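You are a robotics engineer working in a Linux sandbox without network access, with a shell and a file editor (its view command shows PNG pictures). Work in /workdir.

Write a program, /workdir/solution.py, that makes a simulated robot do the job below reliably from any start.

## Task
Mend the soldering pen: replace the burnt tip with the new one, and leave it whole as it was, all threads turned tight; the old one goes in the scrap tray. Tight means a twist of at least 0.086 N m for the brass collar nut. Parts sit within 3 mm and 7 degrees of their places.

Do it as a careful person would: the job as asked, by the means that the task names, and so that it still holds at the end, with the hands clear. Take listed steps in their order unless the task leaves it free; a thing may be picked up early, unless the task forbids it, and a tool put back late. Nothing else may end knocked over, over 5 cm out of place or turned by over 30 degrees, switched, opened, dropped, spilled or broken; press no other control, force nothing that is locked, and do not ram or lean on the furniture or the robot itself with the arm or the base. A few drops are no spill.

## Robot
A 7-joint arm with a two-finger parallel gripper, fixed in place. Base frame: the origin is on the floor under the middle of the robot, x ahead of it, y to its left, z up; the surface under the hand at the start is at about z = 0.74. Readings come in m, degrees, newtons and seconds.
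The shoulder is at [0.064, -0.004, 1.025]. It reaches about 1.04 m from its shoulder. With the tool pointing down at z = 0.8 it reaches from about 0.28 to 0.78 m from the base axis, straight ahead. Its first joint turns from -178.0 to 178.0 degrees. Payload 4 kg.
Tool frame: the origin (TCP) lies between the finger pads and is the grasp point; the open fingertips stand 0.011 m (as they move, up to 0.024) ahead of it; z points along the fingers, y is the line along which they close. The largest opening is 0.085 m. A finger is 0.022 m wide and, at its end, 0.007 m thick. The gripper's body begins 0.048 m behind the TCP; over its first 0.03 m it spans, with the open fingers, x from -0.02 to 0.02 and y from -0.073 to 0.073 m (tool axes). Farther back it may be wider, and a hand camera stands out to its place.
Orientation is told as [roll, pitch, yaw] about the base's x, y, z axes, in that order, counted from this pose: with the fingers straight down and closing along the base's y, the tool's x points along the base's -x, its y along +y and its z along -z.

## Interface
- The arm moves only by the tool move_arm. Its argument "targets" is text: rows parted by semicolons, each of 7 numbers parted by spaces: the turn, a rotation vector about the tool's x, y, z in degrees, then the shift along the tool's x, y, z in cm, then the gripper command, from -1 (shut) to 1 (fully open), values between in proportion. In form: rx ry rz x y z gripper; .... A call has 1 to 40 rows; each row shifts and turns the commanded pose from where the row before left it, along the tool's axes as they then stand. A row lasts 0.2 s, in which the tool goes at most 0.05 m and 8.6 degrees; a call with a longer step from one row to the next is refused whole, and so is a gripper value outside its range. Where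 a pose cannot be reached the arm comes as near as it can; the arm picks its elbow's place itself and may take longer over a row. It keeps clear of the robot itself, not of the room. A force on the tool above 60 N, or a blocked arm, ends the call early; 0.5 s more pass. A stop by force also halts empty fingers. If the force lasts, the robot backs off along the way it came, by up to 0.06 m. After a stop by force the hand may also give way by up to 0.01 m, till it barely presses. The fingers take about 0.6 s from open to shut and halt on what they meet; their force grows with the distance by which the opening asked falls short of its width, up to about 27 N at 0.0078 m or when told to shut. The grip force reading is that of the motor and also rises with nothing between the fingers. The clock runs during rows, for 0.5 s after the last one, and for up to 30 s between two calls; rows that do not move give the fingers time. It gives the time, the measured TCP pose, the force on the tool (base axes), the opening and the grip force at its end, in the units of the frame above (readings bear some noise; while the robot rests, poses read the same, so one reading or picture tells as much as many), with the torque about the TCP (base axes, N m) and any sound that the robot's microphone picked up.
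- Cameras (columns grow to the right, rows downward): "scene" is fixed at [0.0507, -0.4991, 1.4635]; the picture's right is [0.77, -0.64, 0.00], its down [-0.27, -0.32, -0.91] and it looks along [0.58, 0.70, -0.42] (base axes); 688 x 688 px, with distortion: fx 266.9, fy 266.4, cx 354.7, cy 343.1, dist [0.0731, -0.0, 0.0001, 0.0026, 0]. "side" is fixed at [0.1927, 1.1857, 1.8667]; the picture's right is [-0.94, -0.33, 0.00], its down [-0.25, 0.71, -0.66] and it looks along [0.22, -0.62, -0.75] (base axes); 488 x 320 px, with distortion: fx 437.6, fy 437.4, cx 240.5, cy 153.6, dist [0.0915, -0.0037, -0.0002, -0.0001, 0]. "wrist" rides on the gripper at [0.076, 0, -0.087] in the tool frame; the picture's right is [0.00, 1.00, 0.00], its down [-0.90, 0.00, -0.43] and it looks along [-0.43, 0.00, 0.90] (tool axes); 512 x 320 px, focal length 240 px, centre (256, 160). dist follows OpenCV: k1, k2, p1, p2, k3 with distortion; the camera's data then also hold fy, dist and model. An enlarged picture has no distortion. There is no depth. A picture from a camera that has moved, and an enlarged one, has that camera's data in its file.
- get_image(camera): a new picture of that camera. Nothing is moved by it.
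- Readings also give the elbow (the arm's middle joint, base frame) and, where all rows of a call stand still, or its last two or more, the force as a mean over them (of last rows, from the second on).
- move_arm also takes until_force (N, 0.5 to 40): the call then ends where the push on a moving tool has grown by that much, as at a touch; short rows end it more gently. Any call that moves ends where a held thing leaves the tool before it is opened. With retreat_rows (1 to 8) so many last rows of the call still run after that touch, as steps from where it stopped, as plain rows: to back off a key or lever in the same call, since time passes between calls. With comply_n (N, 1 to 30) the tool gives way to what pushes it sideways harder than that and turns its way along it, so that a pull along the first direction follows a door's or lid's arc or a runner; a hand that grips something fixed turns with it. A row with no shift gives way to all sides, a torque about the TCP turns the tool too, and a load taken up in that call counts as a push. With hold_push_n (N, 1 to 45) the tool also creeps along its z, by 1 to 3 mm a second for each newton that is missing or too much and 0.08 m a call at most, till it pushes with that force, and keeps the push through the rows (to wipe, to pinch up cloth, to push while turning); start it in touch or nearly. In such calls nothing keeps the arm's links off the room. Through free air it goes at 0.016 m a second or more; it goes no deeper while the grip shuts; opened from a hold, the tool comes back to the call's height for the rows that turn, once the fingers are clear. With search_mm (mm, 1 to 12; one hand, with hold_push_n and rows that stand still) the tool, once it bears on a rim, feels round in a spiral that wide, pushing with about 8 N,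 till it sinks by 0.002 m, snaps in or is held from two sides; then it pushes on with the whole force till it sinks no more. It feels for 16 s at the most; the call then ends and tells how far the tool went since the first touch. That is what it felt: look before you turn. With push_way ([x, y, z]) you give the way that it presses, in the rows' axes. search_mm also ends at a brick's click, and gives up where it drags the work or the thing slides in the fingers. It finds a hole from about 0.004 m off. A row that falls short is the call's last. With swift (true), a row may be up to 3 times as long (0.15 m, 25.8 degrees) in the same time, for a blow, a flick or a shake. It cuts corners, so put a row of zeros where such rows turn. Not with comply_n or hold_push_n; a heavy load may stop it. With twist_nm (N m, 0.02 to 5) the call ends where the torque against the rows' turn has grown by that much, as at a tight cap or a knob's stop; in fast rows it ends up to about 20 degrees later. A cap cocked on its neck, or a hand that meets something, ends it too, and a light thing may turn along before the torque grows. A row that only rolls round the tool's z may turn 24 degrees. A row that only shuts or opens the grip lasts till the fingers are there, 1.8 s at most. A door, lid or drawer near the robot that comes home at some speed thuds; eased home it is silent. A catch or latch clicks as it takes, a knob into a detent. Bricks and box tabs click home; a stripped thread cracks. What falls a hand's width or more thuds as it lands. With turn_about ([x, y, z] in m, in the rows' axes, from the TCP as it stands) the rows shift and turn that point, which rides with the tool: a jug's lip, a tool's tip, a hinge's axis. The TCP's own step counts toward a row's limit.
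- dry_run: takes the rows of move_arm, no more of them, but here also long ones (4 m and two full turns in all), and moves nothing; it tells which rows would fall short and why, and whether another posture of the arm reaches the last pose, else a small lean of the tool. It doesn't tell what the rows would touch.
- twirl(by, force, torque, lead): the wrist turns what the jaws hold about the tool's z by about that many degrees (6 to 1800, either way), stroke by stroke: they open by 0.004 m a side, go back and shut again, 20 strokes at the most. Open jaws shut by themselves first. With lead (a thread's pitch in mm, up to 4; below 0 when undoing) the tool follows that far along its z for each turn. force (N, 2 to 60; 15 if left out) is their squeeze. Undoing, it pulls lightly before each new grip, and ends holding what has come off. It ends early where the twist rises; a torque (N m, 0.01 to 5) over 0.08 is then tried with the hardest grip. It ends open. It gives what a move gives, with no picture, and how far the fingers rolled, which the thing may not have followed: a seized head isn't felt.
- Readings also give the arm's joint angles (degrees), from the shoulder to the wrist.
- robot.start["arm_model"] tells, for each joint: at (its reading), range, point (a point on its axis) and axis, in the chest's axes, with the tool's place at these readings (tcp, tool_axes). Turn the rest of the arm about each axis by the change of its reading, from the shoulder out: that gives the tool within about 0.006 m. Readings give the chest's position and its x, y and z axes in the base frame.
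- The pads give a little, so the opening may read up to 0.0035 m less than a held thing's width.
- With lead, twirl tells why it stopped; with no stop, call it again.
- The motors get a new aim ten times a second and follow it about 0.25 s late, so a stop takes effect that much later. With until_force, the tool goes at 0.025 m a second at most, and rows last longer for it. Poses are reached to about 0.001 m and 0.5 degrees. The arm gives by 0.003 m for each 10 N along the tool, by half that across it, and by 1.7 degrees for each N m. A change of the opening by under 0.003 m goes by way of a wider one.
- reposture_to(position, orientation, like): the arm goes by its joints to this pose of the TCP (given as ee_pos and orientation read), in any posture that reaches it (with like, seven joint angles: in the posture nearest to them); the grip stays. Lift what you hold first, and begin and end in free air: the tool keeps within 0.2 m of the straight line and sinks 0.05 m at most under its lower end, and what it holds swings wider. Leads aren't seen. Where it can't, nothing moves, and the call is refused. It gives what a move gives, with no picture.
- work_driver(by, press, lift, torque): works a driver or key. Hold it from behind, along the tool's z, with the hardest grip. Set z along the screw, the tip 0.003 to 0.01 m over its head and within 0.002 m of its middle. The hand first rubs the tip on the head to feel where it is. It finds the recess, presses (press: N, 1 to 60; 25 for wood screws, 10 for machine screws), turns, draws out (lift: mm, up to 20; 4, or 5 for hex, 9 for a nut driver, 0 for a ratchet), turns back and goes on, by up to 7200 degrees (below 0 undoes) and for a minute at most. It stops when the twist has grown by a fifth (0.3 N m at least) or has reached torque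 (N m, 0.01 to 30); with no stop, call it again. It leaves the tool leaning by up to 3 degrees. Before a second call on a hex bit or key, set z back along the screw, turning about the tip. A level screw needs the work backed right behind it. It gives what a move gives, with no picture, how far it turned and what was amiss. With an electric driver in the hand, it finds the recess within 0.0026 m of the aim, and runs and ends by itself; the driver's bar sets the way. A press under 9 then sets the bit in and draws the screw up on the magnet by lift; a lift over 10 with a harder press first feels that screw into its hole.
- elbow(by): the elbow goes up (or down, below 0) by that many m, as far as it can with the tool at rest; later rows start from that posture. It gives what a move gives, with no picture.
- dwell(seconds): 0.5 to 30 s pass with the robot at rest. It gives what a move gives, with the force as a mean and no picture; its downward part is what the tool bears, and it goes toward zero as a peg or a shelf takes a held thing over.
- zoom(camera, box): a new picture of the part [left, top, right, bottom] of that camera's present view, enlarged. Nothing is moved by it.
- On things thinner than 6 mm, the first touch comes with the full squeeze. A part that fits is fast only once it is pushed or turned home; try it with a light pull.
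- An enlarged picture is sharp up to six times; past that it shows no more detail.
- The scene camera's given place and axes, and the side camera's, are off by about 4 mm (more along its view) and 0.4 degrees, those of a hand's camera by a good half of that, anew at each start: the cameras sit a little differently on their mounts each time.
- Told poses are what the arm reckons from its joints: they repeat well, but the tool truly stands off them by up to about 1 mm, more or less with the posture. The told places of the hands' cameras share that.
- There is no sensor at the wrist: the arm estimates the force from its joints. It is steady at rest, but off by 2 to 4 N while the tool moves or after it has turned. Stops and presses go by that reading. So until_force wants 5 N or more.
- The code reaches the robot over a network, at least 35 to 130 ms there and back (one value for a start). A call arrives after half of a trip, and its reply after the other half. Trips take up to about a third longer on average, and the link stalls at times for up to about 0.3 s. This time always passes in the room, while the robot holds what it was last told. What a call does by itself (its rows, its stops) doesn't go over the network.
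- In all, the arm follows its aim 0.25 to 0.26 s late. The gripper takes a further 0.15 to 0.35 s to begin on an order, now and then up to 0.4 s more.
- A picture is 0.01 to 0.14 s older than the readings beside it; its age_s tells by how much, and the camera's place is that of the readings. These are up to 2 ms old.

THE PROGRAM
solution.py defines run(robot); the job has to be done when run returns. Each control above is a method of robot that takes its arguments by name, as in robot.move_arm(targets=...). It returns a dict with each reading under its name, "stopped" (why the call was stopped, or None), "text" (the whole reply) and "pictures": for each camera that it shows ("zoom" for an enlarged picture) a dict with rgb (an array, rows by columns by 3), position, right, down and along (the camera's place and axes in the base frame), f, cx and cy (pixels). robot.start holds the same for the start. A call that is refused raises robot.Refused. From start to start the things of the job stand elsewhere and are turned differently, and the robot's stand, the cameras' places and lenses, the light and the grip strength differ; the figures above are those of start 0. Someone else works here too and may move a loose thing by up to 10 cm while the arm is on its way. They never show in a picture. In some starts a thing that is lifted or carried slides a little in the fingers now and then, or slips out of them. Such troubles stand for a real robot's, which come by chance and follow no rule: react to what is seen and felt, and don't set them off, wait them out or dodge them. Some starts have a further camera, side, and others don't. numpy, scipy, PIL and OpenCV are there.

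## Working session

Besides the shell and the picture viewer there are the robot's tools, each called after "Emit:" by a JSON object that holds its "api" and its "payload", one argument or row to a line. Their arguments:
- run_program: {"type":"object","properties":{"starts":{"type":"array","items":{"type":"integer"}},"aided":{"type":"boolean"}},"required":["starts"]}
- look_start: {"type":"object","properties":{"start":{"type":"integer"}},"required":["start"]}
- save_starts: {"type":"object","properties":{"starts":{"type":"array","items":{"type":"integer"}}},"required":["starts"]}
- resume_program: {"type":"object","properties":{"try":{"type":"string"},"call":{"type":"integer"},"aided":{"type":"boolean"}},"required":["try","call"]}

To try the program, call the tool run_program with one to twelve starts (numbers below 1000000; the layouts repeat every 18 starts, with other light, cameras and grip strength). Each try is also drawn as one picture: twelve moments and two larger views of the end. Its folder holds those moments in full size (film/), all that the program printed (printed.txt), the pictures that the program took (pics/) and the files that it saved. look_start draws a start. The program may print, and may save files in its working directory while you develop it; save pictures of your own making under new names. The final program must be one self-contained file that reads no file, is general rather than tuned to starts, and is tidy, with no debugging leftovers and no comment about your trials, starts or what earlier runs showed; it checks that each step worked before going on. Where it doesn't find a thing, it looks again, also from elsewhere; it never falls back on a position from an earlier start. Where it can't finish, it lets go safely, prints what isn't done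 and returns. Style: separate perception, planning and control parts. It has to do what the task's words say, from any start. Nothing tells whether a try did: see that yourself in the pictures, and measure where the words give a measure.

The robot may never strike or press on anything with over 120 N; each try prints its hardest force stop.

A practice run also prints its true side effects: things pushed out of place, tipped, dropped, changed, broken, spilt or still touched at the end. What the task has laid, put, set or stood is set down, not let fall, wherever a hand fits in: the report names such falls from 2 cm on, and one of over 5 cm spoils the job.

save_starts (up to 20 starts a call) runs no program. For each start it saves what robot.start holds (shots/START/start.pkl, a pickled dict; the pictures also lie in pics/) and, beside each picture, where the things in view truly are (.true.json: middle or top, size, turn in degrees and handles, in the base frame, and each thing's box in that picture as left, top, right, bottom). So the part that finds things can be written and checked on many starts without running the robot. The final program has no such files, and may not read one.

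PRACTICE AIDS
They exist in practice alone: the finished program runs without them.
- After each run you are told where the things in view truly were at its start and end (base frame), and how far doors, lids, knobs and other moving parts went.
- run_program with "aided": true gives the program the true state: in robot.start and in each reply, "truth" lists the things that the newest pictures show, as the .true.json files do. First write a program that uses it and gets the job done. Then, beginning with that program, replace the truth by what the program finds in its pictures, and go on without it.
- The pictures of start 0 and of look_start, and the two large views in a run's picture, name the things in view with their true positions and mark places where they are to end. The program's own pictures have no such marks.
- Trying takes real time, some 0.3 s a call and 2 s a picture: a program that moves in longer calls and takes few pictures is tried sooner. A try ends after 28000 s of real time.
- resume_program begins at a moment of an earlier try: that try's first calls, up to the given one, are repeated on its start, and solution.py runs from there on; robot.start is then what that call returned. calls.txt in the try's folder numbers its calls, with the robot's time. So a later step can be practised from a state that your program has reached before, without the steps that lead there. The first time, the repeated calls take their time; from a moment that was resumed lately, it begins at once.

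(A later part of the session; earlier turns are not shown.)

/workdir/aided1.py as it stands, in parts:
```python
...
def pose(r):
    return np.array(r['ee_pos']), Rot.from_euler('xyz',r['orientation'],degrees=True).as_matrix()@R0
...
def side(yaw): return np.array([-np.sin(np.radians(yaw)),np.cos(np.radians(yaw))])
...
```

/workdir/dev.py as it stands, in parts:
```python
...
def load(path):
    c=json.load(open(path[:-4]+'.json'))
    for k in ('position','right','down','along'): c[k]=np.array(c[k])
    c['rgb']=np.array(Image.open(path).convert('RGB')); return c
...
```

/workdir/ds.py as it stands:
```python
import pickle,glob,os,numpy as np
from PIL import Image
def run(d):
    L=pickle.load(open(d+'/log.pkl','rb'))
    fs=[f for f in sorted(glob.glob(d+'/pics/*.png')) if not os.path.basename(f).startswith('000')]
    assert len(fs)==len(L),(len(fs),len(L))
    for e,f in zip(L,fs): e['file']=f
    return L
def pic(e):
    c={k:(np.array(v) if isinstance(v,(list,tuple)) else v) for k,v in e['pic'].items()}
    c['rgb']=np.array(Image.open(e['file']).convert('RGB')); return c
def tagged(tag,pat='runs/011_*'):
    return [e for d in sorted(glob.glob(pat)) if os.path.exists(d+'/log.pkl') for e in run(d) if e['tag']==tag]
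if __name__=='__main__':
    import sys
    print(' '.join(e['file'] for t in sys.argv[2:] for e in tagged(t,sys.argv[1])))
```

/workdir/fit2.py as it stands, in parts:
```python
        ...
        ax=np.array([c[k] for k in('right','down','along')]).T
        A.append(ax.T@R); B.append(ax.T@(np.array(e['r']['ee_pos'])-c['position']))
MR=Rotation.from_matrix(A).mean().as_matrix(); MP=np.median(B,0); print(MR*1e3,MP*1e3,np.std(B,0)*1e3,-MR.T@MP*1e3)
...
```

View /tmp/m.png

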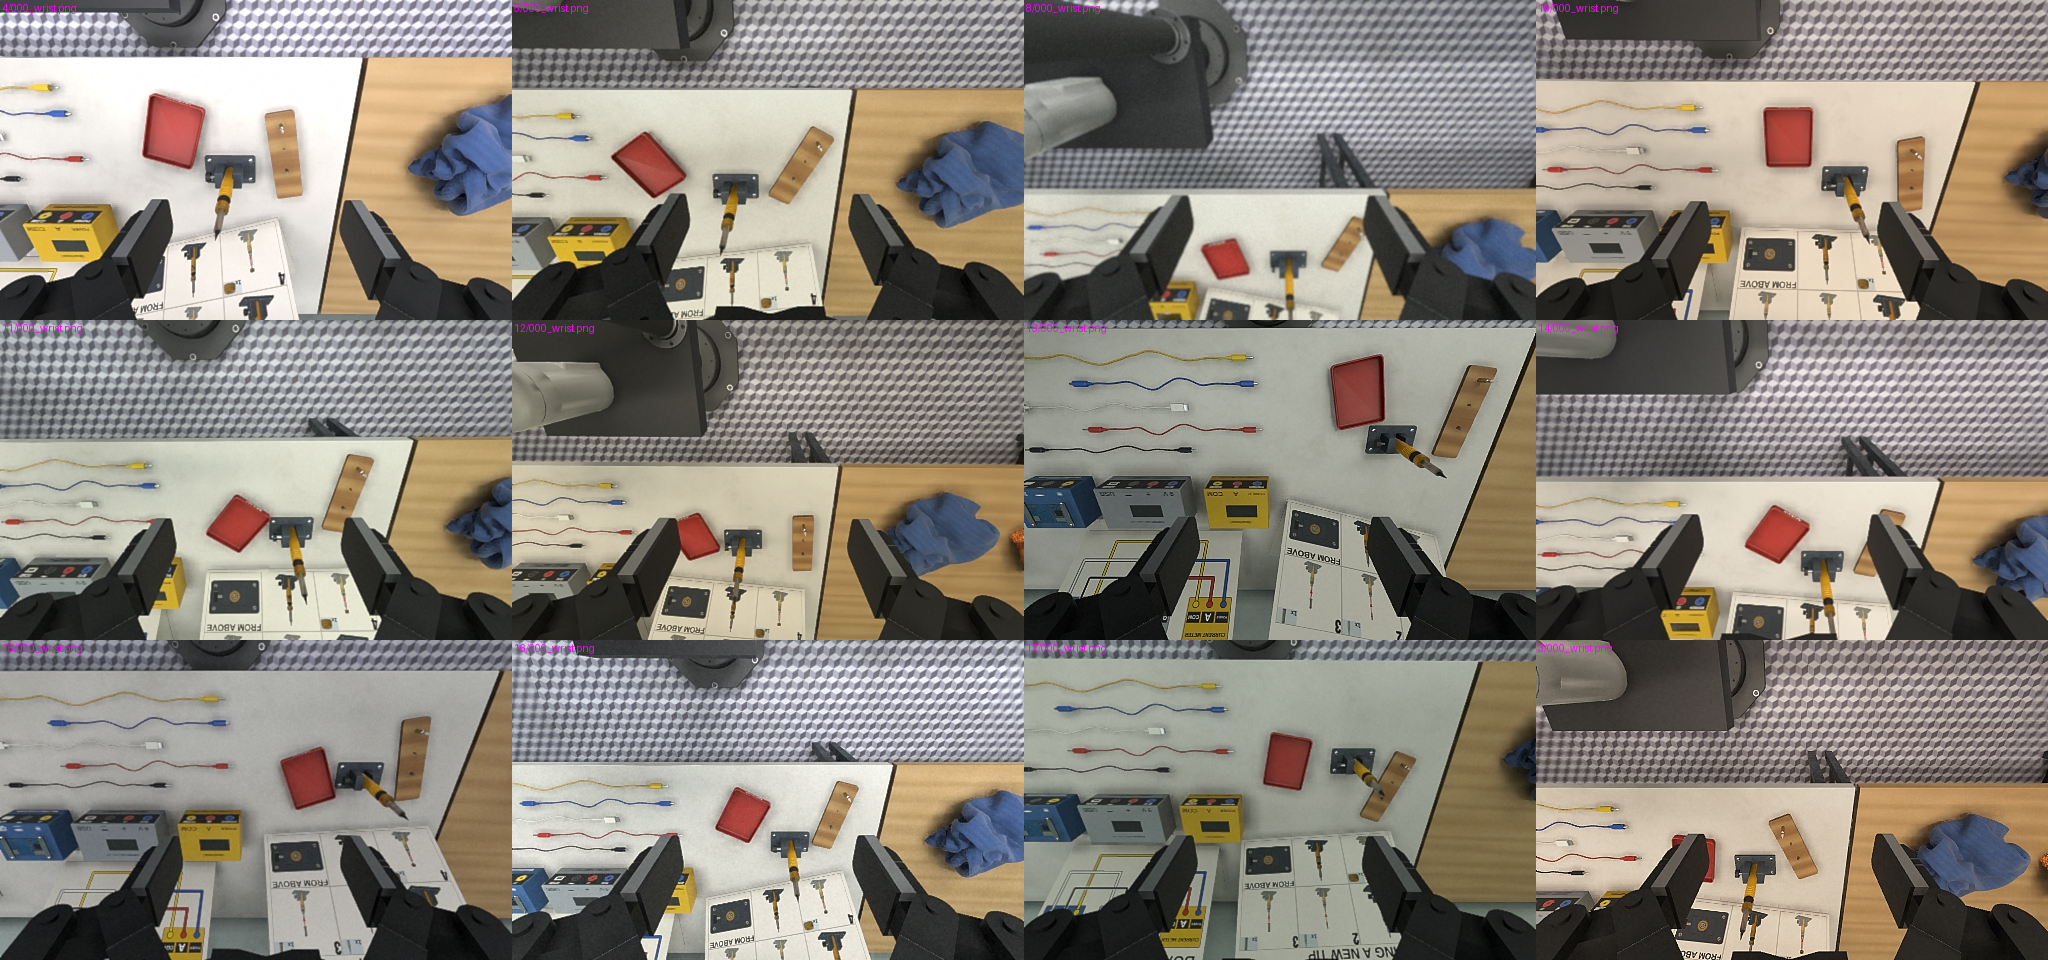

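```bash
mkdir -p /workdir/src && cd /workdir && cat > src/a_head.py <<'E'
"""Replace the burnt tip of a soldering pen that stands upright in a clamp.

The collar nut is undone, the barrel is lifted off with the nut hanging on its
flange and stood on the bench, the burnt tip goes into the scrap tray, the new
tip onto the heater pin, the barrel back over it, and the nut is turned tight.

Lengths are in metres and angles in degrees unless a name or comment says otherwise.
"""
import copy
from collections import namedtuple

import cv2
import numpy as np
from scipy.spatial.transform import Rotation

# ----------------------------------------------------------------------------
# The robot and the equipment
# ----------------------------------------------------------------------------

UP = np.array([0.0, 0.0, 1.0])
TOOL_DOWN = np.diag([-1.0, 1.0, -1.0])
CAMERA_PLACE = np.array([0.0758, 0.0, -0.0866])     # in the tool frame
CAMERA_AXES = np.array([[0, 1, 0], [-0.9027, 0, -0.4303], [-0.4303, 0, 0.9027]]).T
FULL_OPENING = 0.085
WORK_OPENING = 0.034
FULL_SQUEEZE = 0.0078           # shortfall of the opening that gives the hardest grip
FINGER_LENGTH = 0.0235          # from the TCP to the ends of nearly shut fingers
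BENCH_HEIGHT = 0.74             # nominal; measured again on the pen

# Turned parts from their foot upward, in mm: (radius, height, edges), where the
# edges to look for are "o", the rim at this height, and "|", the flank above it.
HANDLE = [(11.4, -45.0, "o"), (8.6, -34.0, ""), (7.5, -33.6, "o"), (7.5, -24.2, "")]
HEATER = [(3.8, -24.0, "|"), (3.8, 0.0, "")]
NUT = [(11.1, 0.0, "o"), (10.7, 10.5, ""), (10.75, 12.9, "o")]
BARREL = [(5.7, 0.0, "|"), (5.6, 49.0, ""), (5.45, 51.3, "o"), (3.17, 51.35, "o")]
TIP = [(4.0, 0.0, "o|"), (4.0, 24.1, "o"), (2.8, 25.2, "o|"), (2.75, 32.9, "o|"), (0.72, 45.1, "o")]

# Heights on the pen count from the seat, the step on which the tip stands.
SEAT_OVER_BENCH = 0.160
NUT_FOOT = -0.031
BARREL_FOOT = -0.024
PIN_TOP = 0.019
TIP_LENGTH = 0.045
NUT_SAG = 0.007                 # how far the nut hangs below a lifted barrel's foot
NUT_WIDTH = 0.0206
PITCH = 0.001
THREAD_LENGTH = 0.006
TIGHT_TORQUE = 0.086

REST_SIZE, REST_TOP, TIP_PEG = (0.19, 0.056), 0.010, 0.070
TRAY_SIZE, TRAY_FLOOR, TRAY_RIM = (0.13, 0.10), 0.004, 0.018


def unit(vector):
    vector = np.asarray(vector, float)
    return vector / np.linalg.norm(vector, axis=-1, keepdims=True)


def level(angle):
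    """The horizontal unit vector with this heading."""
    return np.array([np.cos(np.radians(angle)), np.sin(np.radians(angle)), 0.0])


def heading(vector):
    return np.degrees(np.arctan2(vector[1], vector[0]))


def at_height(point, z):
    return np.array([point[0], point[1], z])


def apart(first, second):
    """Distance in the ground plan."""
    return np.linalg.norm(np.asarray(first)[..., :2] - np.asarray(second)[..., :2], axis=-1)


E
cat > src/b_per.py <<'E'
# ----------------------------------------------------------------------------
# Perception
# ----------------------------------------------------------------------------

Outline = namedtuple("Outline", "pixels normals visible")
Board = namedtuple("Board", "centre angle score")


class View:
    """A picture of the hand camera, with the camera's and the tool's pose."""

    def __init__(self, picture):
        self.rgb = np.asarray(picture["rgb"], np.float32)
        self.tone = cv2.GaussianBlur(np.sqrt(self.rgb + 8), (0, 0), 1.0)
        self.eye = np.array(picture["position"], float)
        axes = np.transpose([picture[name] for name in ("right", "down", "along")])
        self.axes = Rotation.from_matrix(axes).as_matrix()
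        self.focal = picture["f"]
        self.centre = np.array([picture["cx"], picture["cy"]]) - 0.5
        self.tool_axes = self.axes @ CAMERA_AXES.T
        self.tcp = self.eye - self.tool_axes @ CAMERA_PLACE
        self.gradients = {}

    def corrected(self, mount_error):
        """This view with the camera shifted (3 values) and turned (3, rad) in its own axes."""
        view = copy.copy(self)
        view.eye = self.eye + self.axes @ mount_error[:3]
        view.axes = self.axes @ Rotation.from_rotvec(mount_error[3:6]).as_matrix()
        return view

    def project(self, points):
        local = (np.asarray(points) - self.eye) @ self.axes
        return self.centre + self.focal * local[..., :2] / np.maximum(local[..., 2:], 1e-3)

    def outline(self, points, tangents, visible=True):
        pixels = self.project(points)
        along = unit(self.project(points + 1e-4 * tangents) - pixels)
        inside = ((pixels > 3) & (pixels < np.array(self.rgb.shape[1::-1]) - 4)).all(1)
        return Outline(pixels, along[:, ::-1] * [-1, 1], inside & visible)

    def edge_strength(self, pixels, normals, blur):
        """How clearly (0 to 1) an edge runs across each normal."""
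        if blur not in self.gradients:
            tone = cv2.GaussianBlur(self.tone, (0, 0), blur)
            self.gradients[blur] = [cv2.Sobel(tone, -1, *way, scale=1 / 8) for way in ((1, 0), (0, 1))]
        gx, gy = (sample(gradient, pixels) for gradient in self.gradients[blur])
        nx, ny = normals[:, :1], normals[:, 1:]
        across = np.linalg.norm(gx * nx + gy * ny, axis=-1)
        along = np.linalg.norm(gx * ny - gy * nx, axis=-1)
        return np.tanh(np.maximum(across - 1.5 * along, 0) / 0.25)

    def edge_offsets(self, pixels, normals, reach):
        """Distance along each normal to the best edge within reach, and its weight."""
        steps = np.arange(-reach - 1, reach + 1.1, 0.5)
        line = sample(self.tone, pixels[:, None] + steps[:, None] * normals[:, None], cv2.BORDER_REPLICATE)
        slope = np.linalg.norm(line[:, 2:] - line[:, :-2], axis=-1)
        before, peak, after, steps = slope[:, :-2], slope[:, 1:-1], slope[:, 2:], steps[2:-2]
        merit = ((peak >= before) & (peak > after)) * np.sqrt(peak) * np.exp(-0.5 * (steps / reach) ** 2)
        best = np.arange(len(merit)), merit.argmax(1)
        before, peak, after = before[best], peak[best], after[best]
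        refinement = np.clip((before - after) / np.minimum(before - 2 * peak + after, -1e-6), -1, 1)
        return steps[best[1]] + refinement / 4, (merit[best] > 0) * ramp(peak, 0.08, 0.4)


def sample(image, pixels, border=cv2.BORDER_CONSTANT):
    grid = pixels.reshape(len(pixels), -1, 2).astype(np.float32)
    values = cv2.remap(image, grid, None, cv2.INTER_LINEAR, borderMode=border)
    return values.reshape(*pixels.shape[:-1], *image.shape[2:])


def ramp(value, zero, one):
    return np.clip((value - zero) / (one - zero), 0, 1)


def profile_edges(profile, eye):
    """Edge points and tangents of a turned part about z, seen from eye = (x, 0, z)."""
    points, tangents = [], []
    for (radius, height, edges), above in zip(profile, profile[1:] + [None]):
        if "o" in edges:
            angle = np.linspace(0, 2 * np.pi, int(8 * radius) + 10, endpoint=False)
            points.append(np.c_[radius * np.cos(angle), radius * np.sin(angle), height + 0 * angle])
            tangents.append(np.c_[-np.sin(angle), np.cos(angle), 0 * angle])
        if "|" in edges:
            taper = (above[0] - radius) / (above[1] - height)
            cos = np.clip((radius + taper * (eye[2] - height)) / eye[0], -0.99, 0.99)
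            share = np.linspace(0.08, 0.92, int((above[1] - height) / 1.6) + 2)[:, None]
            for sin in np.sqrt(1 - cos ** 2) * np.array([-1, 1]):
                low, high = (np.array([r * cos, r * sin, z]) for r, z in ((radius, height), above[:2]))
                points.append(low + share * (high - low))
                tangents.append(unit(high - low) + 0 * share)
    return np.vstack(points), np.vstack(tangents)


def turned_outline(view, parts, origin, axis=UP, screens=()):
    """Outline of coaxial parts, each (profile, height over origin); screens only hide them."""
    height = (view.eye - origin) @ axis
    front = view.eye - origin - height * axis
    frame = np.array([unit(front), np.cross(axis, unit(front)), axis])
    eye = 1000 * np.array([np.linalg.norm(front), 0, height])
    edges = [profile_edges(profile, eye - 1000 * lift * UP) for profile, lift in parts]
    points = np.vstack([edge[0] + 1000 * lift * UP for edge, (_, lift) in zip(edges, parts)])
    tangents = np.vstack([edge[1] for edge in edges])
    sight = points[:, None] + unit(eye - points)[:, None] * np.arange(0.7, 60, 0.7)[:, None]
    off_axis = np.hypot(sight[..., 0], sight[..., 1])
    visible = np.ones(len(points), bool)
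    for profile, lift in (*parts, *screens):
        radii, heights, _ = zip(*profile)
        solid = np.interp(sight[..., 2] - 1000 * lift, heights, radii, left=0, right=0)
        visible &= (off_axis > solid - 0.05).all(1)
    return view.outline(origin + points @ frame / 1000, tangents @ frame, visible)


def pads_outline(view, spread):
    """Outline of the plates behind the finger pads, at the working opening plus spread a side."""
    inner, outer, back, front = 0.01871 + spread, 0.02381 + spread, -0.01403, 0.01997
    lengthwise = [(y, z, 0, 1) for y in (inner, outer) for z in np.linspace(back, front, 16)[1:-1]]
    crosswise = [(y, z, 1, 0) for z in (back, front) for y in np.linspace(inner, outer, 12)[2:-2]]
    rows = np.array([(0.011, side * y, z, 0, dy, dz) for y, z, dy, dz in lengthwise + crosswise for side in (-1, 1)])
    return view.outline(view.tcp + rows[:, :3] @ view.tool_axes.T, rows[:, 3:] @ view.tool_axes.T)


def match(view, outline, blur=0.5):
    """How well (0 to 1) the picture bears out an outline."""
    pixels, normals, visible = outline
    return view.edge_strength(pixels[visible], normals[visible], blur).mean() if visible.sum() > 20 else 0.0


def best_shift(view, outline, reach):
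    """The shift within reach (pixels) that lays an outline on the picture's edges."""
    pixels, normals, visible = outline
    if not visible.any():
        return np.zeros(2)
    steps = np.arange(-reach, reach + 1, 2.0)
    shifts = np.stack(np.meshgrid(steps, steps), -1).reshape(-1, 2)
    return shifts[view.edge_strength(pixels[visible] + shifts[:, None], normals[visible], 1.3).mean(1).argmax()]


def fit_outline(views, model, guess, spread, search=0):
    """Fit the values of model(view, values) to the edges; returns them and the worst view's match.

    spread is how far each value may plausibly be from its guess; search is the
    reach, in pixels, of a coarse search that comes first.
    """
    guess, spread = np.array(guess, float), np.array(spread, float)
    values = guess.copy()
    for reach in [None] * (search > 0) + [5, 4, 3, 2.5, 2.5]:
        rows, errors = [np.eye(len(values))], [(guess - values) / spread]
        for view in views:
            pixels, normals, visible = outline = model(view, values)
            if reach is None:
                offsets, weights = normals @ best_shift(view, outline, search), 1.0
            else:
                offsets, weights = view.edge_offsets(pixels, normals, reach)
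                weights = weights / np.hypot(1, 2 * offsets / reach)
            weights = 0.2 * weights * visible
            slopes = [100 * ((model(view, values + step).pixels - pixels) * normals).sum(1)
                      for step in np.diag(spread / 100)]
            rows.append(weights[:, None] * np.transpose(slopes))
            errors.append(weights * offsets)
        values += spread * np.linalg.lstsq(np.vstack(rows), np.concatenate(errors), rcond=None)[0]
    return values, min(match(view, model(view, values)) for view in views)


def whole_pen(nut_rise=0.0):
    return [(HANDLE, 0.0), (NUT, NUT_FOOT + nut_rise), (BARREL, BARREL_FOOT), (TIP, 0.0)]


def calibrate(pads_view, pen_views=(), seat=(0, 0, 0)):
    """The camera's mounting error and the pen's seat from uncorrected views, and the match."""
    def model(view, values):
        if view is pads_view:
            return pads_outline(view.corrected(values), values[6])
        return turned_outline(view.corrected(values), whole_pen(), values[7:])

    spread = [0.003, 0.003, 0.006, 0.003, 0.003, 0.003, 0.0001, 0.01, 0.01, 0.01]
    values, quality = fit_outline([pads_view, *pen_views], model, [0] * 7 + list(seat), spread, search=44)
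    return values[:6], values[7:], quality


def locate_upright(views, parts, guess, search, screens=()):
    """Where upright parts stand, at the height of the guess and within search of it; and the match."""
    def model(view, xy):
        return turned_outline(view, parts, at_height(xy, guess[2]), screens=screens)

    reach = search * views[0].focal / np.linalg.norm(views[0].eye - guess)
    xy, quality = fit_outline(views, model, guess[:2], [0.02, 0.02], reach)
    return at_height(xy, guess[2]), quality


def scan_height(view, model, heights):
    """Fit model(view, (height, x, y)): any of these heights, next to no shift across."""
    start = max(heights, key=lambda height: match(view, model(view, (height, 0, 0)), blur=1.3))
    values, quality = fit_outline([view], model, (start, 0, 0), (0.003, 0.0003, 0.0003))
    return values[0], quality


def measure_nut_rise(view, seat):
    """How far the nut stands above its tight place, and the match."""
    def model(view, values):
        return turned_outline(view, whole_pen(values[0])[:3], seat + [*values[1:], 0], screens=[(TIP, 0.0)])

    return scan_height(view, model, np.arange(-0.001, 0.012, 0.0005))


def measure_hang(view, parts, expected):
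    """How far the foot of held parts is ahead of the TCP, and the match."""
    def model(view, values):
        foot = view.tcp + view.tool_axes @ [*values[1:], values[0]]
        return turned_outline(view, parts, foot, -view.tool_axes[:, 2])

    return scan_height(view, model, expected + np.arange(-0.008, 0.034, 0.0005))


class Colours:
    """Soft masks of the materials in a wide view, judged against the white of the bench."""

    def __init__(self, view):
        pixels = view.rgb[::4, ::4].reshape(-1, 3) + 1
        pale = pixels[pixels.min(1) >= min(0.7, np.median(pixels.min(1) / pixels.max(1))) * pixels.max(1)]
        white = np.median(pale[pale.sum(1) >= np.percentile(pale.sum(1), 60)], axis=0)
        relative = cv2.GaussianBlur(view.rgb + 1, (0, 0), 0.7) / white
        light = relative.mean(2)
        green, blue = relative[..., 1] / relative[..., 0], relative[..., 2] / relative[..., 0]
        slope = np.hypot(cv2.Sobel(light, -1, 1, 0), cv2.Sobel(light, -1, 0, 1)) / 8
        self.red = ramp(green, 0.66, 0.56) * ramp(blue, 0.75, 0.62)
        self.yellow = ramp(blue, 0.52, 0.38) * ramp(green, 0.52, 0.62)
        self.wood = ramp(blue, 0.3, 0.4) * ramp(blue, 0.8, 0.68) * ramp(green, 0.58, 0.66)
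        self.dark = ramp(light, 0.62, 0.48) * ramp(blue, 0.65, 0.8)
        self.bench = ((abs(blue - 1) < 0.12) & (light > 0.62) & (slope < 0.035)).astype(np.float32)


def ground_grid(centre, half, cell, angle=0.0):
    """A square grid of points at the height of centre; its first index runs along the heading angle."""
    steps = np.arange(-half, half + cell / 2, cell)
    return centre + steps[:, None, None] * level(angle) + steps[None, :, None] * level(angle + 90)


def pen_likeness(view, grid):
    """For each bench point, how much the view shows a slim yellow handle on a dark clamp there."""
    colours = Colours(view)
    across = np.cross(UP, unit((view.eye - grid) * [1, 1, 0] + 1e-9))

    def mean(mask, offsets):
        return np.mean([sample(mask, view.project(grid + offset)) for offset in offsets], axis=0)

    heights = [z * UP for z in (0.05, 0.06, 0.07, 0.08, 0.09, 0.125)]
    handle = mean(colours.yellow, [z + side * across for z in heights for side in (-0.005, 0.005)])
    beside = mean(colours.yellow, [z + side * across for z in heights for side in (-0.02, 0.02)])
    clamp = mean(colours.dark, [0.028 * level(angle) for angle in range(0, 360, 30)])
    around = mean(colours.dark, [0.07 * level(angle) for angle in range(0, 360, 30)])
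    return np.maximum(handle - beside, 0) * np.maximum(clamp - around, 0)


def find_pen(views, near):
    """The likeliest seat of a pen within 0.6 m of a point, or None."""
    grid = ground_grid(at_height(near, BENCH_HEIGHT), 0.6, 0.004)
    likeness = np.mean([pen_likeness(view, grid) for view in views], axis=0)
    if likeness.max() < 0.15:
        return None
    return grid[np.unravel_index(likeness.argmax(), likeness.shape)] + SEAT_OVER_BENCH * UP


def find_board(view, mask, size, near):
    """The rectangle of this size, at the height of near, that best fills a mask and ends with it."""
    def best_at(centre, half, cell, angle):
        grid = ground_grid(centre, half, cell, angle)
        plan = sample(mask, view.project(grid))
        inner = [2 * round(length / cell / 2 - 0.5) + 1 for length in size[::-1]]
        outer = [count + 2 * round(0.012 / cell) for count in inner]
        within, total = (cv2.boxFilter(plan, -1, tuple(box), normalize=False, borderType=cv2.BORDER_REPLICATE)
                         for box in (inner, outer))
        score = within / np.prod(inner) - 1.5 * (total - within) / (np.prod(outer) - np.prod(inner))
        return Board(grid[np.unravel_index(score.argmax(), score.shape)], angle, score.max())

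    rough = max((best_at(near, 0.45, 0.004, angle) for angle in range(0, 180, 6)), key=lambda board: board.score)
    return max((best_at(rough.centre, 0.14, 0.001, rough.angle + turn) for turn in range(-5, 6)),
               key=lambda board: board.score)


def find_tray(view, bench):
    tray = find_board(view, Colours(view).red, TRAY_SIZE, at_height(view.tcp, bench + TRAY_RIM))
    return tray if tray.score > 0.5 else None


def find_rest(view, bench):
    rest = find_board(view, Colours(view).wood, REST_SIZE, at_height(view.tcp, bench + REST_TOP))
    return rest if rest.score > 0.5 else None


def free_room(view, grid):
    """For each point of a bench grid, the distance to the nearest spot that is not bare bench."""
    bare = np.pad(sample(Colours(view).bench, view.project(grid)) > 0.5, 1)
    return cv2.distanceTransform(bare.astype(np.uint8), cv2.DIST_L2, 5)[1:-1, 1:-1] * apart(grid[0, 0], grid[0, 1])


def burnt_tip_in_tray(view, tray):
    """Whether a black thing as large as a tip shows on the tray's floor."""
    floor = ground_grid(tray.centre - (TRAY_RIM - TRAY_FLOOR) * UP, TRAY_SIZE[0] / 2, 0.001, tray.angle)
    inside = abs((floor - tray.centre) @ level(tray.angle + 90)) < TRAY_SIZE[1] / 2
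    square_mm = (sample(Colours(view).dark, view.project(floor))[inside] > 0.5).sum()
    return 50 < square_mm < 900


E
cat src/a_head.py src/b_per.py > per.py
cat > t1.py <<'E'
from per import *
import ds,glob,pickle,time,json
np.set_printoptions(precision=2,suppress=True,linewidth=220)
for s in range(18):
    st=pickle.load(open(f'shots/{s}/start.pkl','rb')); v=View(st['pictures']['wrist']); t=time.time()
    g=ground_grid(at_height(v.tcp,.74),.6,.004); L=pen_likeness(v,g); p=g[np.unravel_index(L.argmax(),L.shape)]
    print(s,p[:2]*1e3,round(L.max(),2),round(L[apart(g,p)>0.05].max(),2),round(time.time()-t,1),end=' | ')
    for f,m,sz,z in(('tray','red',TRAY_SIZE,.758),('rest','wood',REST_SIZE,.75)):
        b=find_board(v,getattr(Colours(v),m),sz,at_height(v.tcp,z)); print(f,b.centre[:2]*1e3,b.angle,round(b.score,2),end=' ')
    print()
E
time python3 t1.py
cat > t2.py <<'E'
from per import *
import ds,glob,pickle,time,json
np.set_printoptions(precision=2,suppress=True,linewidth=220)
CAL={}
for d in sorted(glob.glob('runs/011_*')):
    L=ds.run(d); E={e['tag']:e for e in L}; V=lambda t:View(ds.pic(E[t])); T=L[3]['T']; pen=np.array([*T['nut'][0][:2],.9]); t0=time.time()
    m0,_,q0=calibrate(V('nut_loose'))
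    g=find_pen([V('over').corrected(m0)],V('over').tcp)
    m,seat,q=calibrate(V('nut_loose'),[V(t) for t in('pen0','pen-90','pen-175')],g); CAL[d]=m,seat
    print(d,(g-pen)*1e3,m0[:3]*1e3,round(q0,2),m[:3]*1e3,(seat-pen)*1e3,round(q,2),round(time.time()-t0,1))
    C=lambda t:V(t).corrected(m)
    tr,re=find_tray(C('over'),.74),find_rest(C('over'),.74)
    print('  tray',tr and ((tr.centre-T['tray'][0])[:2]*1e3,round(tr.score,2)),'rest',(re.centre-T['rest'][0])[:2]*1e3,(re.angle-T['rest'][1])%180-90,round(re.score,2),end=' ')
    print('  nut',[(t,*np.round(np.array(measure_nut_rise(C(t),seat))*[1e3,1],2).tolist()) for t in('nut_tight','nut_loose','nut_on','nut_done','done') if t in E])
    print('  bar',[np.round(np.array(measure_hang(C(t),[(BARREL,0),(NUT,-NUT_SAG)],.044))*[1e3,1],2).tolist() for t in('bar_grip','bar_up','bar_carry','bar_pre','bar_set','bar2_grip','bar2_up','bar2_pre','bar2_set') if t in E])
    if 'new0' not in E: continue
    print('  tip',[np.round(np.array(measure_hang(C(t),[(TIP,0)],.028))*[1e3,1],2).tolist() for t in('old_up','old_carry','old_pre','new_grip','new_up','new_pre','new_set')])
    n=np.array([*E['new0']['T']['new'][0][:2],seat[2]-.15])
    p,q=locate_upright([C('new0.03'),C('new0')],[(TIP,0)],n+[.005,-.005,0],.01); print('  new',(p-n)*1e3,round(q,2),'none',round(locate_upright([C('new0')],[(TIP,0)],n+[.02,.02,0],.01)[1],2),end=' ')
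    for t in('old','bare','new_on'):
        p,q=locate_upright([C(t)],[(TIP,0)],seat,.0); print(t,(p-seat)[:2]*1e3,round(q,2),end=' ')
    v=C('tray_done'); print(burnt_tip_in_tray(v,find_tray(v,.74)),burnt_tip_in_tray(C('tray'),find_tray(C('tray'),.74)))
pickle.dump(CAL,open('cal.pkl','wb'))
E
time python3 t2.py
```

```text
0 [502.61 455.43] 0.49 0.13 0.2 | tray [392.57 438.43] 92 0.95 rest [526.36 588.99] 6 0.88 
1 [452.06 451.06] 0.73 0.12 0.2 | tray [414.81 283.18] 154 0.93 rest [376.99 607.25] 170 0.88 
2 [552.63 398.21] 0.82 0.16 0.2 | tray [509.84 232.71] 144 0.91 rest [567.02 491.58] 162 0.81 
3 [504.25 250.51] 0.86 0.1 0.2 | tray [465.03 101.99] 170 0.19 rest [439.03 349.12] 23 0.91 
4 [452.96 302.99] 0.83 0.09 0.2 | tray [367.19 198.39] 162 0.94 rest [421.55 414.02] 9 0.92 
5 [445.68 301.96] 0.83 0.12 0.2 | tray [387.96 124.65] 33 0.92 rest [395.84 440.86] 151 0.93 
6 [605.9  401.07] 0.86 0.1 0.2 | tray [582.35 227.53] 19 0.93 rest [532.41 481.51] 19 0.91 
7 [558.34 249.15] 0.82 0.06 0.2 | tray [592.36 115.52] 131 0.11 rest [517.95 330.38] 3 0.9 
8 [504.13 398.61] 0.89 0.11 0.2 | tray [479.26 228.82] 16 0.91 rest [435.4  547.21] 159 0.85 
9 [404.75 400.59] 0.66 0.07 0.2 | tray [290.39 290.76] 14 0.91 rest [382.26 526.99] 13 0.92 
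10 [454.69 405.16] 0.88 0.09 0.2 | tray [348.71 274.16] 1 0.92 rest [443.76 551.2 ] 12 0.87 
11 [598.61 350.19] 0.88 0.07 0.2 | tray [578.44 227.66] 143 0.93 rest [506.57 467.28] 170 0.91 
12 [460.51 292.21] 0.83 0.12 0.2 | tray [433.88 168.22] 21 0.82 rest [465.55 461.37] 3 0.87 
13 [444.08 302.47] 0.84 0.08 0.2 | tray [348.38 214.03] 12 0.95 rest [390.67 441.65] 173 0.83 
14 [561.   399.36] 0.84 0.13 0.2 | tray [462.52 289.47] 146 0.91 rest [514.07 482.35] 22 0.33 
15 [449.35 401.54] 0.89 0.11 0.2 | tray [453.39 284.24] 20 0.92 rest [414.52 509.04] 9 0.87 
16 [602.25 299.31] 0.87 0.04 0.2 | tray [513.44 173.95] 152 0.91 rest [519.05 406.44] 165 0.9 
17 [448.56 298.37] 0.83 0.13 0.2 | tray [448.13 139.71] 169 0.92 rest [519.18 393.35] 160 0.86 
runs/011_start0 [0.95 0.77 0.  ] [ 1.57 -1.35 -0.95] 0.59 [ 1.64 -1.33 -0.7 ] [ 0.4   0.63 -4.07] 0.59 1.2
  tray (array([-0.09, -0.23]), np.float64(0.93)) rest [-2.71 -2.68] 0.0 0.93   nut [('nut_tight', 0.11, 0.96), ('nut_loose', 6.39, 0.92)]
  bar [[42.56, 0.55], [49.67, 0.75], [49.64, 0.73], [49.68, 0.73]]
runs/011_start1 [-1.02 -0.25  0.  ] [ 1.05 -3.52 -1.02] 0.6 [ 0.99 -3.49 -0.95] [-0.38  0.3  -4.18] 0.6 1.1
  tray (array([-1.53,  1.92]), np.float64(0.93)) rest [-0.9  -3.23] 0.0 0.93   nut [('nut_tight', 0.15, 0.97), ('nut_loose', 5.46, 0.94), ('nut_on', 6.17, 0.97), ('nut_done', 0.47, 0.97), ('done', 0.34, 0.89)]
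  bar [[44.98, 0.57], [49.27, 0.8], [49.3, 0.77], [49.31, 0.7], [49.38, 0.55], [48.87, 0.57], [48.83, 0.69], [48.79, 0.78], [42.93, 0.58]]
  tip [[31.73, 0.64], [31.53, 0.6], [31.53, 0.63], [33.23, 0.56], [33.32, 0.52], [33.16, 0.56], [33.14, 0.69]]
real	0m7.224s
user	0m6.916s
sys	0m0.402s
Traceback (most recent call last):
  File "/workdir/t2.py", line 19, in <module>
    p,q=locate_upright([C('new0.03'),C('new0')],[(TIP,0)],n+[.005,-.005,0],.01); print('  new',(p-n)*1e3,round(q,2),'none',round(locate_upright([C('new0')],[(TIP,0)],n+[.02,.02,0],.01)[1],2),end=' ')
        ~~~~~~~~~~~~~~^^^^^^^^^^^^^^^^^^^^^^^^^^^^^^^^^^^^^^^^^^^^^^^^^^^^^^^^^
  File "/workdir/per.py", line 262, in locate_upright
    xy, quality = fit_outline(views, model, guess[:2], [0.02, 0.02], reach)
                  ~~~~~~~~~~~^^^^^^^^^^^^^^^^^^^^^^^^^^^^^^^^^^^^^^^^^^^^^^
  File "/workdir/per.py", line 222, in fit_outline
    for reach in [None] * (search > 0) + [5, 4, 3, 2.5, 2.5]:
                 ~~~~~~~^~~~~~~~~~~~~~
TypeError: can't multiply sequence by non-int of type 'numpy.bool'

real	0m6.249s
user	0m7.512s
sys	0m0.195s
```

```bash
cd /workdir && python3 - <<'E'
s=open('src/b_per.py').read()
a=s.index('def calibrate('); b=s.index('def locate_upright')
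s=s[:a]+'''def calibrate_on_pads(view):
    """The camera's mounting error from an uncorrected view of the fingers, and the match."""
    def model(view, values):
        return pads_outline(view.corrected(values))

    guesses = [(0, 0, along, 0, 0, 0) for along in np.arange(-0.015, 0.016, 0.003)]
    return max((fit_outline([view], model, guess, MOUNT_SPREAD, search=44) for guess in guesses),
               key=lambda fit: fit[1])


def calibrate_on_pen(pads_view, pen_views, mount_error, seat):
    """A better mounting error and the pen's seat from uncorrected views all round it, and the match."""
    def model(view, values):
        if view is pads_view:
            return pads_outline(view.corrected(values))
        return turned_outline(view.corrected(values), whole_pen(), values[6:])

    values, quality = fit_outline([pads_view, *pen_views], model, [*mount_error, *seat],
                                  [*MOUNT_SPREAD, 0.01, 0.01, 0.01], search=44)
    return values[:6], values[6:], quality


'''+s[b:]
s=s.replace('[None] * (search > 0)','[None] * bool(search)')
s=s.replace('''def pads_outline(view, spread):
    """Outline of the plates behind the finger pads, at the working opening plus spread a side."""
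    inner, outer, back, front = 0.01871 + spread, 0.02381 + spread, -0.01403, 0.01997''','''def pads_outline(view):
    """Outline of the plates behind the finger pads, at the working opening."""
    inner, outer, back, front = 0.0187, 0.0238, -0.0141, 0.0199''')
s=s.replace('''Board = namedtuple("Board", "centre angle score")
''','''Board = namedtuple("Board", "centre angle score")
MOUNT_SPREAD = (0.003, 0.003, 0.006, 0.003, 0.003, 0.003)   # m and rad, in the camera's axes
''')
open('src/b_per.py','w').write(s)
s=open('t2.py').read()
s=s.replace("m0,_,q0=calibrate(","m0,q0=calibrate_on_pads(").replace("calibrate(V('nut_loose'),[V(t) for t in('pen0','pen-90','pen-175')],g)","calibrate_on_pen(V('nut_loose'),[V(t) for t in('pen0','pen-90','pen-175')],m0,g)").replace("round(tr.score,2)","float(round(tr.score,2))")
open('t2.py','w').write(s)
E
cat src/a_head.py src/b_per.py > per.py; time python3 t2.py
```

```text
runs/011_start0 [0.95 0.77 0.  ] [ 1.57  0.54 -4.91] 0.98 [ 1.65  0.47 -4.63] [0.38 0.62 0.17] 0.85 1.3
  tray (array([0.88, 0.81]), 0.95) rest [-0.93 -0.49] 0.0 0.91   nut [('nut_tight', 0.16, 0.96), ('nut_loose', 6.4, 0.93)]
  bar [[37.91, 0.55], [45.4, 0.75], [45.36, 0.73], [45.4, 0.74]]
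runs/011_start1 [-1.02 -0.25  0.  ] [ 1.06 -1.74 -4.87] 0.98 [ 1.01 -1.75 -4.79] [-0.39  0.29 -0.03] 0.85 1.3
  tray (array([-0.62,  1.49]), 0.94) rest [-0.55 -1.26] 0.0 0.91   nut [('nut_tight', 0.19, 0.97), ('nut_loose', 5.48, 0.94), ('nut_on', 6.19, 0.97), ('nut_done', 0.49, 0.97), ('done', 0.36, 0.89)]
  bar [[40.92, 0.58], [45.09, 0.8], [45.12, 0.77], [45.13, 0.7], [45.2, 0.56], [44.68, 0.58], [44.65, 0.69], [44.61, 0.78], [38.95, 0.57]]
  tip [[27.58, 0.64], [27.36, 0.61], [27.34, 0.63], [29.08, 0.57], [29.08, 0.52], [28.98, 0.56], [28.95, 0.69]]
  new [-0.01  0.23  0.  ] 0.72 none 0.11 old [-0.56  0.31] 0.73 bare [ 0.69 -0.12] 0.1 new_on [-0.24  0.39] 0.58 True False
runs/011_start13 [-2.08  1.17  0.  ] [-1.7   0.63  0.48] 0.97 [-1.48  0.64  1.4 ] [-0.35  0.01  0.18] 0.86 1.3
  tray (array([-0.47,  2.  ]), 0.96) rest [-0.65  0.36] 0.0 0.94   nut [('nut_tight', 0.33, 0.96), ('nut_loose', 5.86, 0.91), ('nut_on', 6.24, 0.94), ('nut_done', 0.23, 0.96), ('done', 0.38, 0.86)]
  bar [[38.19, 0.55], [43.48, 0.76], [43.5, 0.79], [43.52, 0.69], [35.86, 0.51], [43.05, 0.47], [43.06, 0.59], [43.04, 0.62], [37.13, 0.51]]
  tip [[27.42, 0.66], [27.42, 0.59], [27.4, 0.62], [28.48, 0.58], [28.45, 0.58], [28.45, 0.64], [28.45, 0.64]]
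  new [-0.5  -0.01  0.  ] 0.73 none 0.11 old [0.16 0.45] 0.8 bare [0.83 0.08] 0.11 new_on [0.14 0.4 ] 0.68 True False
runs/011_start2 [ 4.66 -2.01  0.  ] [ 1.18 -1.14 -1.98] 0.96 [ 1.11 -1.2  -1.79] [ 0.59 -1.18 -0.19] 0.85 1.4
  tray (array([-1.58, -0.61]), 0.93) rest [-0.3  -2.63] 0.0 0.92   nut [('nut_tight', 0.12, 0.95), ('nut_loose', 6.03, 0.93), ('nut_on', 6.18, 0.94), ('nut_done', 0.15, 0.95), ('done', -0.01, 0.87)]
  bar [[39.32, 0.54], [45.31, 0.81], [45.33, 0.8], [45.32, 0.73], [37.34, 0.51], [42.75, 0.46], [42.75, 0.55], [42.74, 0.58], [42.5, 0.64]]
  tip [[26.35, 0.61], [26.37, 0.58], [26.2, 0.59], [27.77, 0.48], [27.75, 0.56], [27.75, 0.53], [27.69, 0.58]]
  new [ 0.4  -0.88  0.  ] 0.74 none 0.09 old [-1.02  0.34] 0.75 bare [ 0.52 -0.08] 0.09 new_on [0.33 0.68] 0.71 True False
runs/011_start3 [-3.63 -0.21  0.  ] [ 0.74  1.73 -2.32] 0.98 [ 0.57  1.79 -2.21] [-0.28  0.22 -0.08] 0.86 1.4
  tray (array([-1.06,  2.95]), 0.91) rest [-0.54 -0.01] 0.0 0.94   nut [('nut_tight', 0.27, 0.96), ('nut_loose', 6.24, 0.86), ('nut_on', 6.33, 0.94), ('nut_done', 0.29, 0.95), ('done', 0.7, 0.89)]
  bar [[38.75, 0.57], [45.96, 0.82], [45.93, 0.79], [45.95, 0.73], [40.24, 0.59], [44.96, 0.62], [44.84, 0.76], [44.87, 0.77], [38.76, 0.6]]
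  tip [[27.17, 0.68], [27.05, 0.7], [27.17, 0.71], [29.14, 0.52], [29.12, 0.57], [29.09, 0.66], [29.06, 0.68]]
  new [-0.44  0.44  0.  ] 0.73 none 0.22 old [-0.97 -0.01] 0.71 bare [-0.33 -0.03] 0.12 new_on [-0.26 -0.14] 0.72 True False
runs/011_start6 [4.   2.18 0.  ] [-0.2  -2.08  4.98] 0.98 [-0.3  -2.11  4.76] [ 0.03 -0.1  -0.09] 0.84 1.3
  tray (array([-2.25,  3.72]), 0.93) rest [-0.58 -0.38] 0.0 0.92   nut [('nut_tight', -0.11, 0.94), ('nut_loose', 6.27, 0.88), ('nut_on', 6.52, 0.93), ('nut_done', 0.38, 0.92), ('done', -1.12, 0.79)]
  bar [[38.12, 0.54], [45.03, 0.8], [45.05, 0.81], [45.09, 0.73], [45.02, 0.53], [44.85, 0.56], [44.83, 0.57], [44.88, 0.64], [38.57, 0.53]]
  tip [[26.59, 0.63], [26.49, 0.65], [26.54, 0.65], [29.54, 0.47], [29.81, 0.53], [29.01, 0.59], [29.07, 0.57]]
  new [ 0.03 -0.13  0.  ] 0.63 none 0.36 old [-0.38 -1.05] 0.71 bare [ 0.6  -0.08] 0.13 new_on [ 0.2 -0.3] 0.5 False False
runs/011_start7 [-0.44 -0.13  0.  ] [-0.26 -0.26 -2.33] 0.98 [-0.35 -0.22 -2.52] [ 0.4  -0.63 -0.16] 0.83 1.3
  tray (array([-1.92,  2.72]), 0.94) rest [-0.78 -1.77] 0.0 0.92   nut [('nut_tight', 0.23, 0.93), ('nut_loose', 6.17, 0.87), ('nut_on', 6.14, 0.91), ('nut_done', -0.2, 0.89), ('done', -0.27, 0.8)]
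  bar [[53.13, 0.5], [44.78, 0.73], [44.78, 0.74], [44.69, 0.59], [44.61, 0.46], [43.19, 0.42], [56.97, 0.74], [57.09, 0.81], [50.69, 0.56]]
  tip [[28.66, 0.64], [28.52, 0.64], [28.37, 0.64], [28.61, 0.55], [28.37, 0.56], [28.98, 0.54], [28.53, 0.61]]
  new [ 0.32 -0.06  0.  ] 0.65 none 0.19 old [-0.65  0.6 ] 0.72 bare [ 0.59 -0.03] 0.11 new_on [-0.15  0.46] 0.66 True False
runs/011_start9 [-3.36 -2.48  0.  ] [-0.1  -0.35 -5.74] 0.98 [ 0.05 -0.31 -5.95] [ 0.06 -0.1   0.21] 0.84 1.3
  tray (array([34.8 , -4.43]), 0.57) rest [-0.6  -0.92] 0.0 0.93   nut [('nut_tight', 0.13, 0.96), ('nut_loose', 5.81, 0.92), ('nut_on', 6.27, 0.93), ('nut_done', -0.26, 0.89), ('done', -0.68, 0.86)]
  bar [[37.47, 0.54], [43.19, 0.75], [43.18, 0.73], [43.18, 0.59], [43.21, 0.55], [36.18, 0.48], [43.85, 0.64], [43.86, 0.77], [38.4, 0.56]]
  tip [[27.17, 0.62], [27.22, 0.61], [27.1, 0.62], [28.96, 0.49], [28.95, 0.47], [29.52, 0.51], [29.38, 0.52]]
  new [-0.28 -0.43  0.  ] 0.67 none 0.11 old [-0.67 -0.52] 0.69 bare [ 0.61 -0.06] 0.12 new_on [0.11 0.11] 0.61 True False
real	0m36.143s
user	0m40.471s
sys	0m0.830s
```

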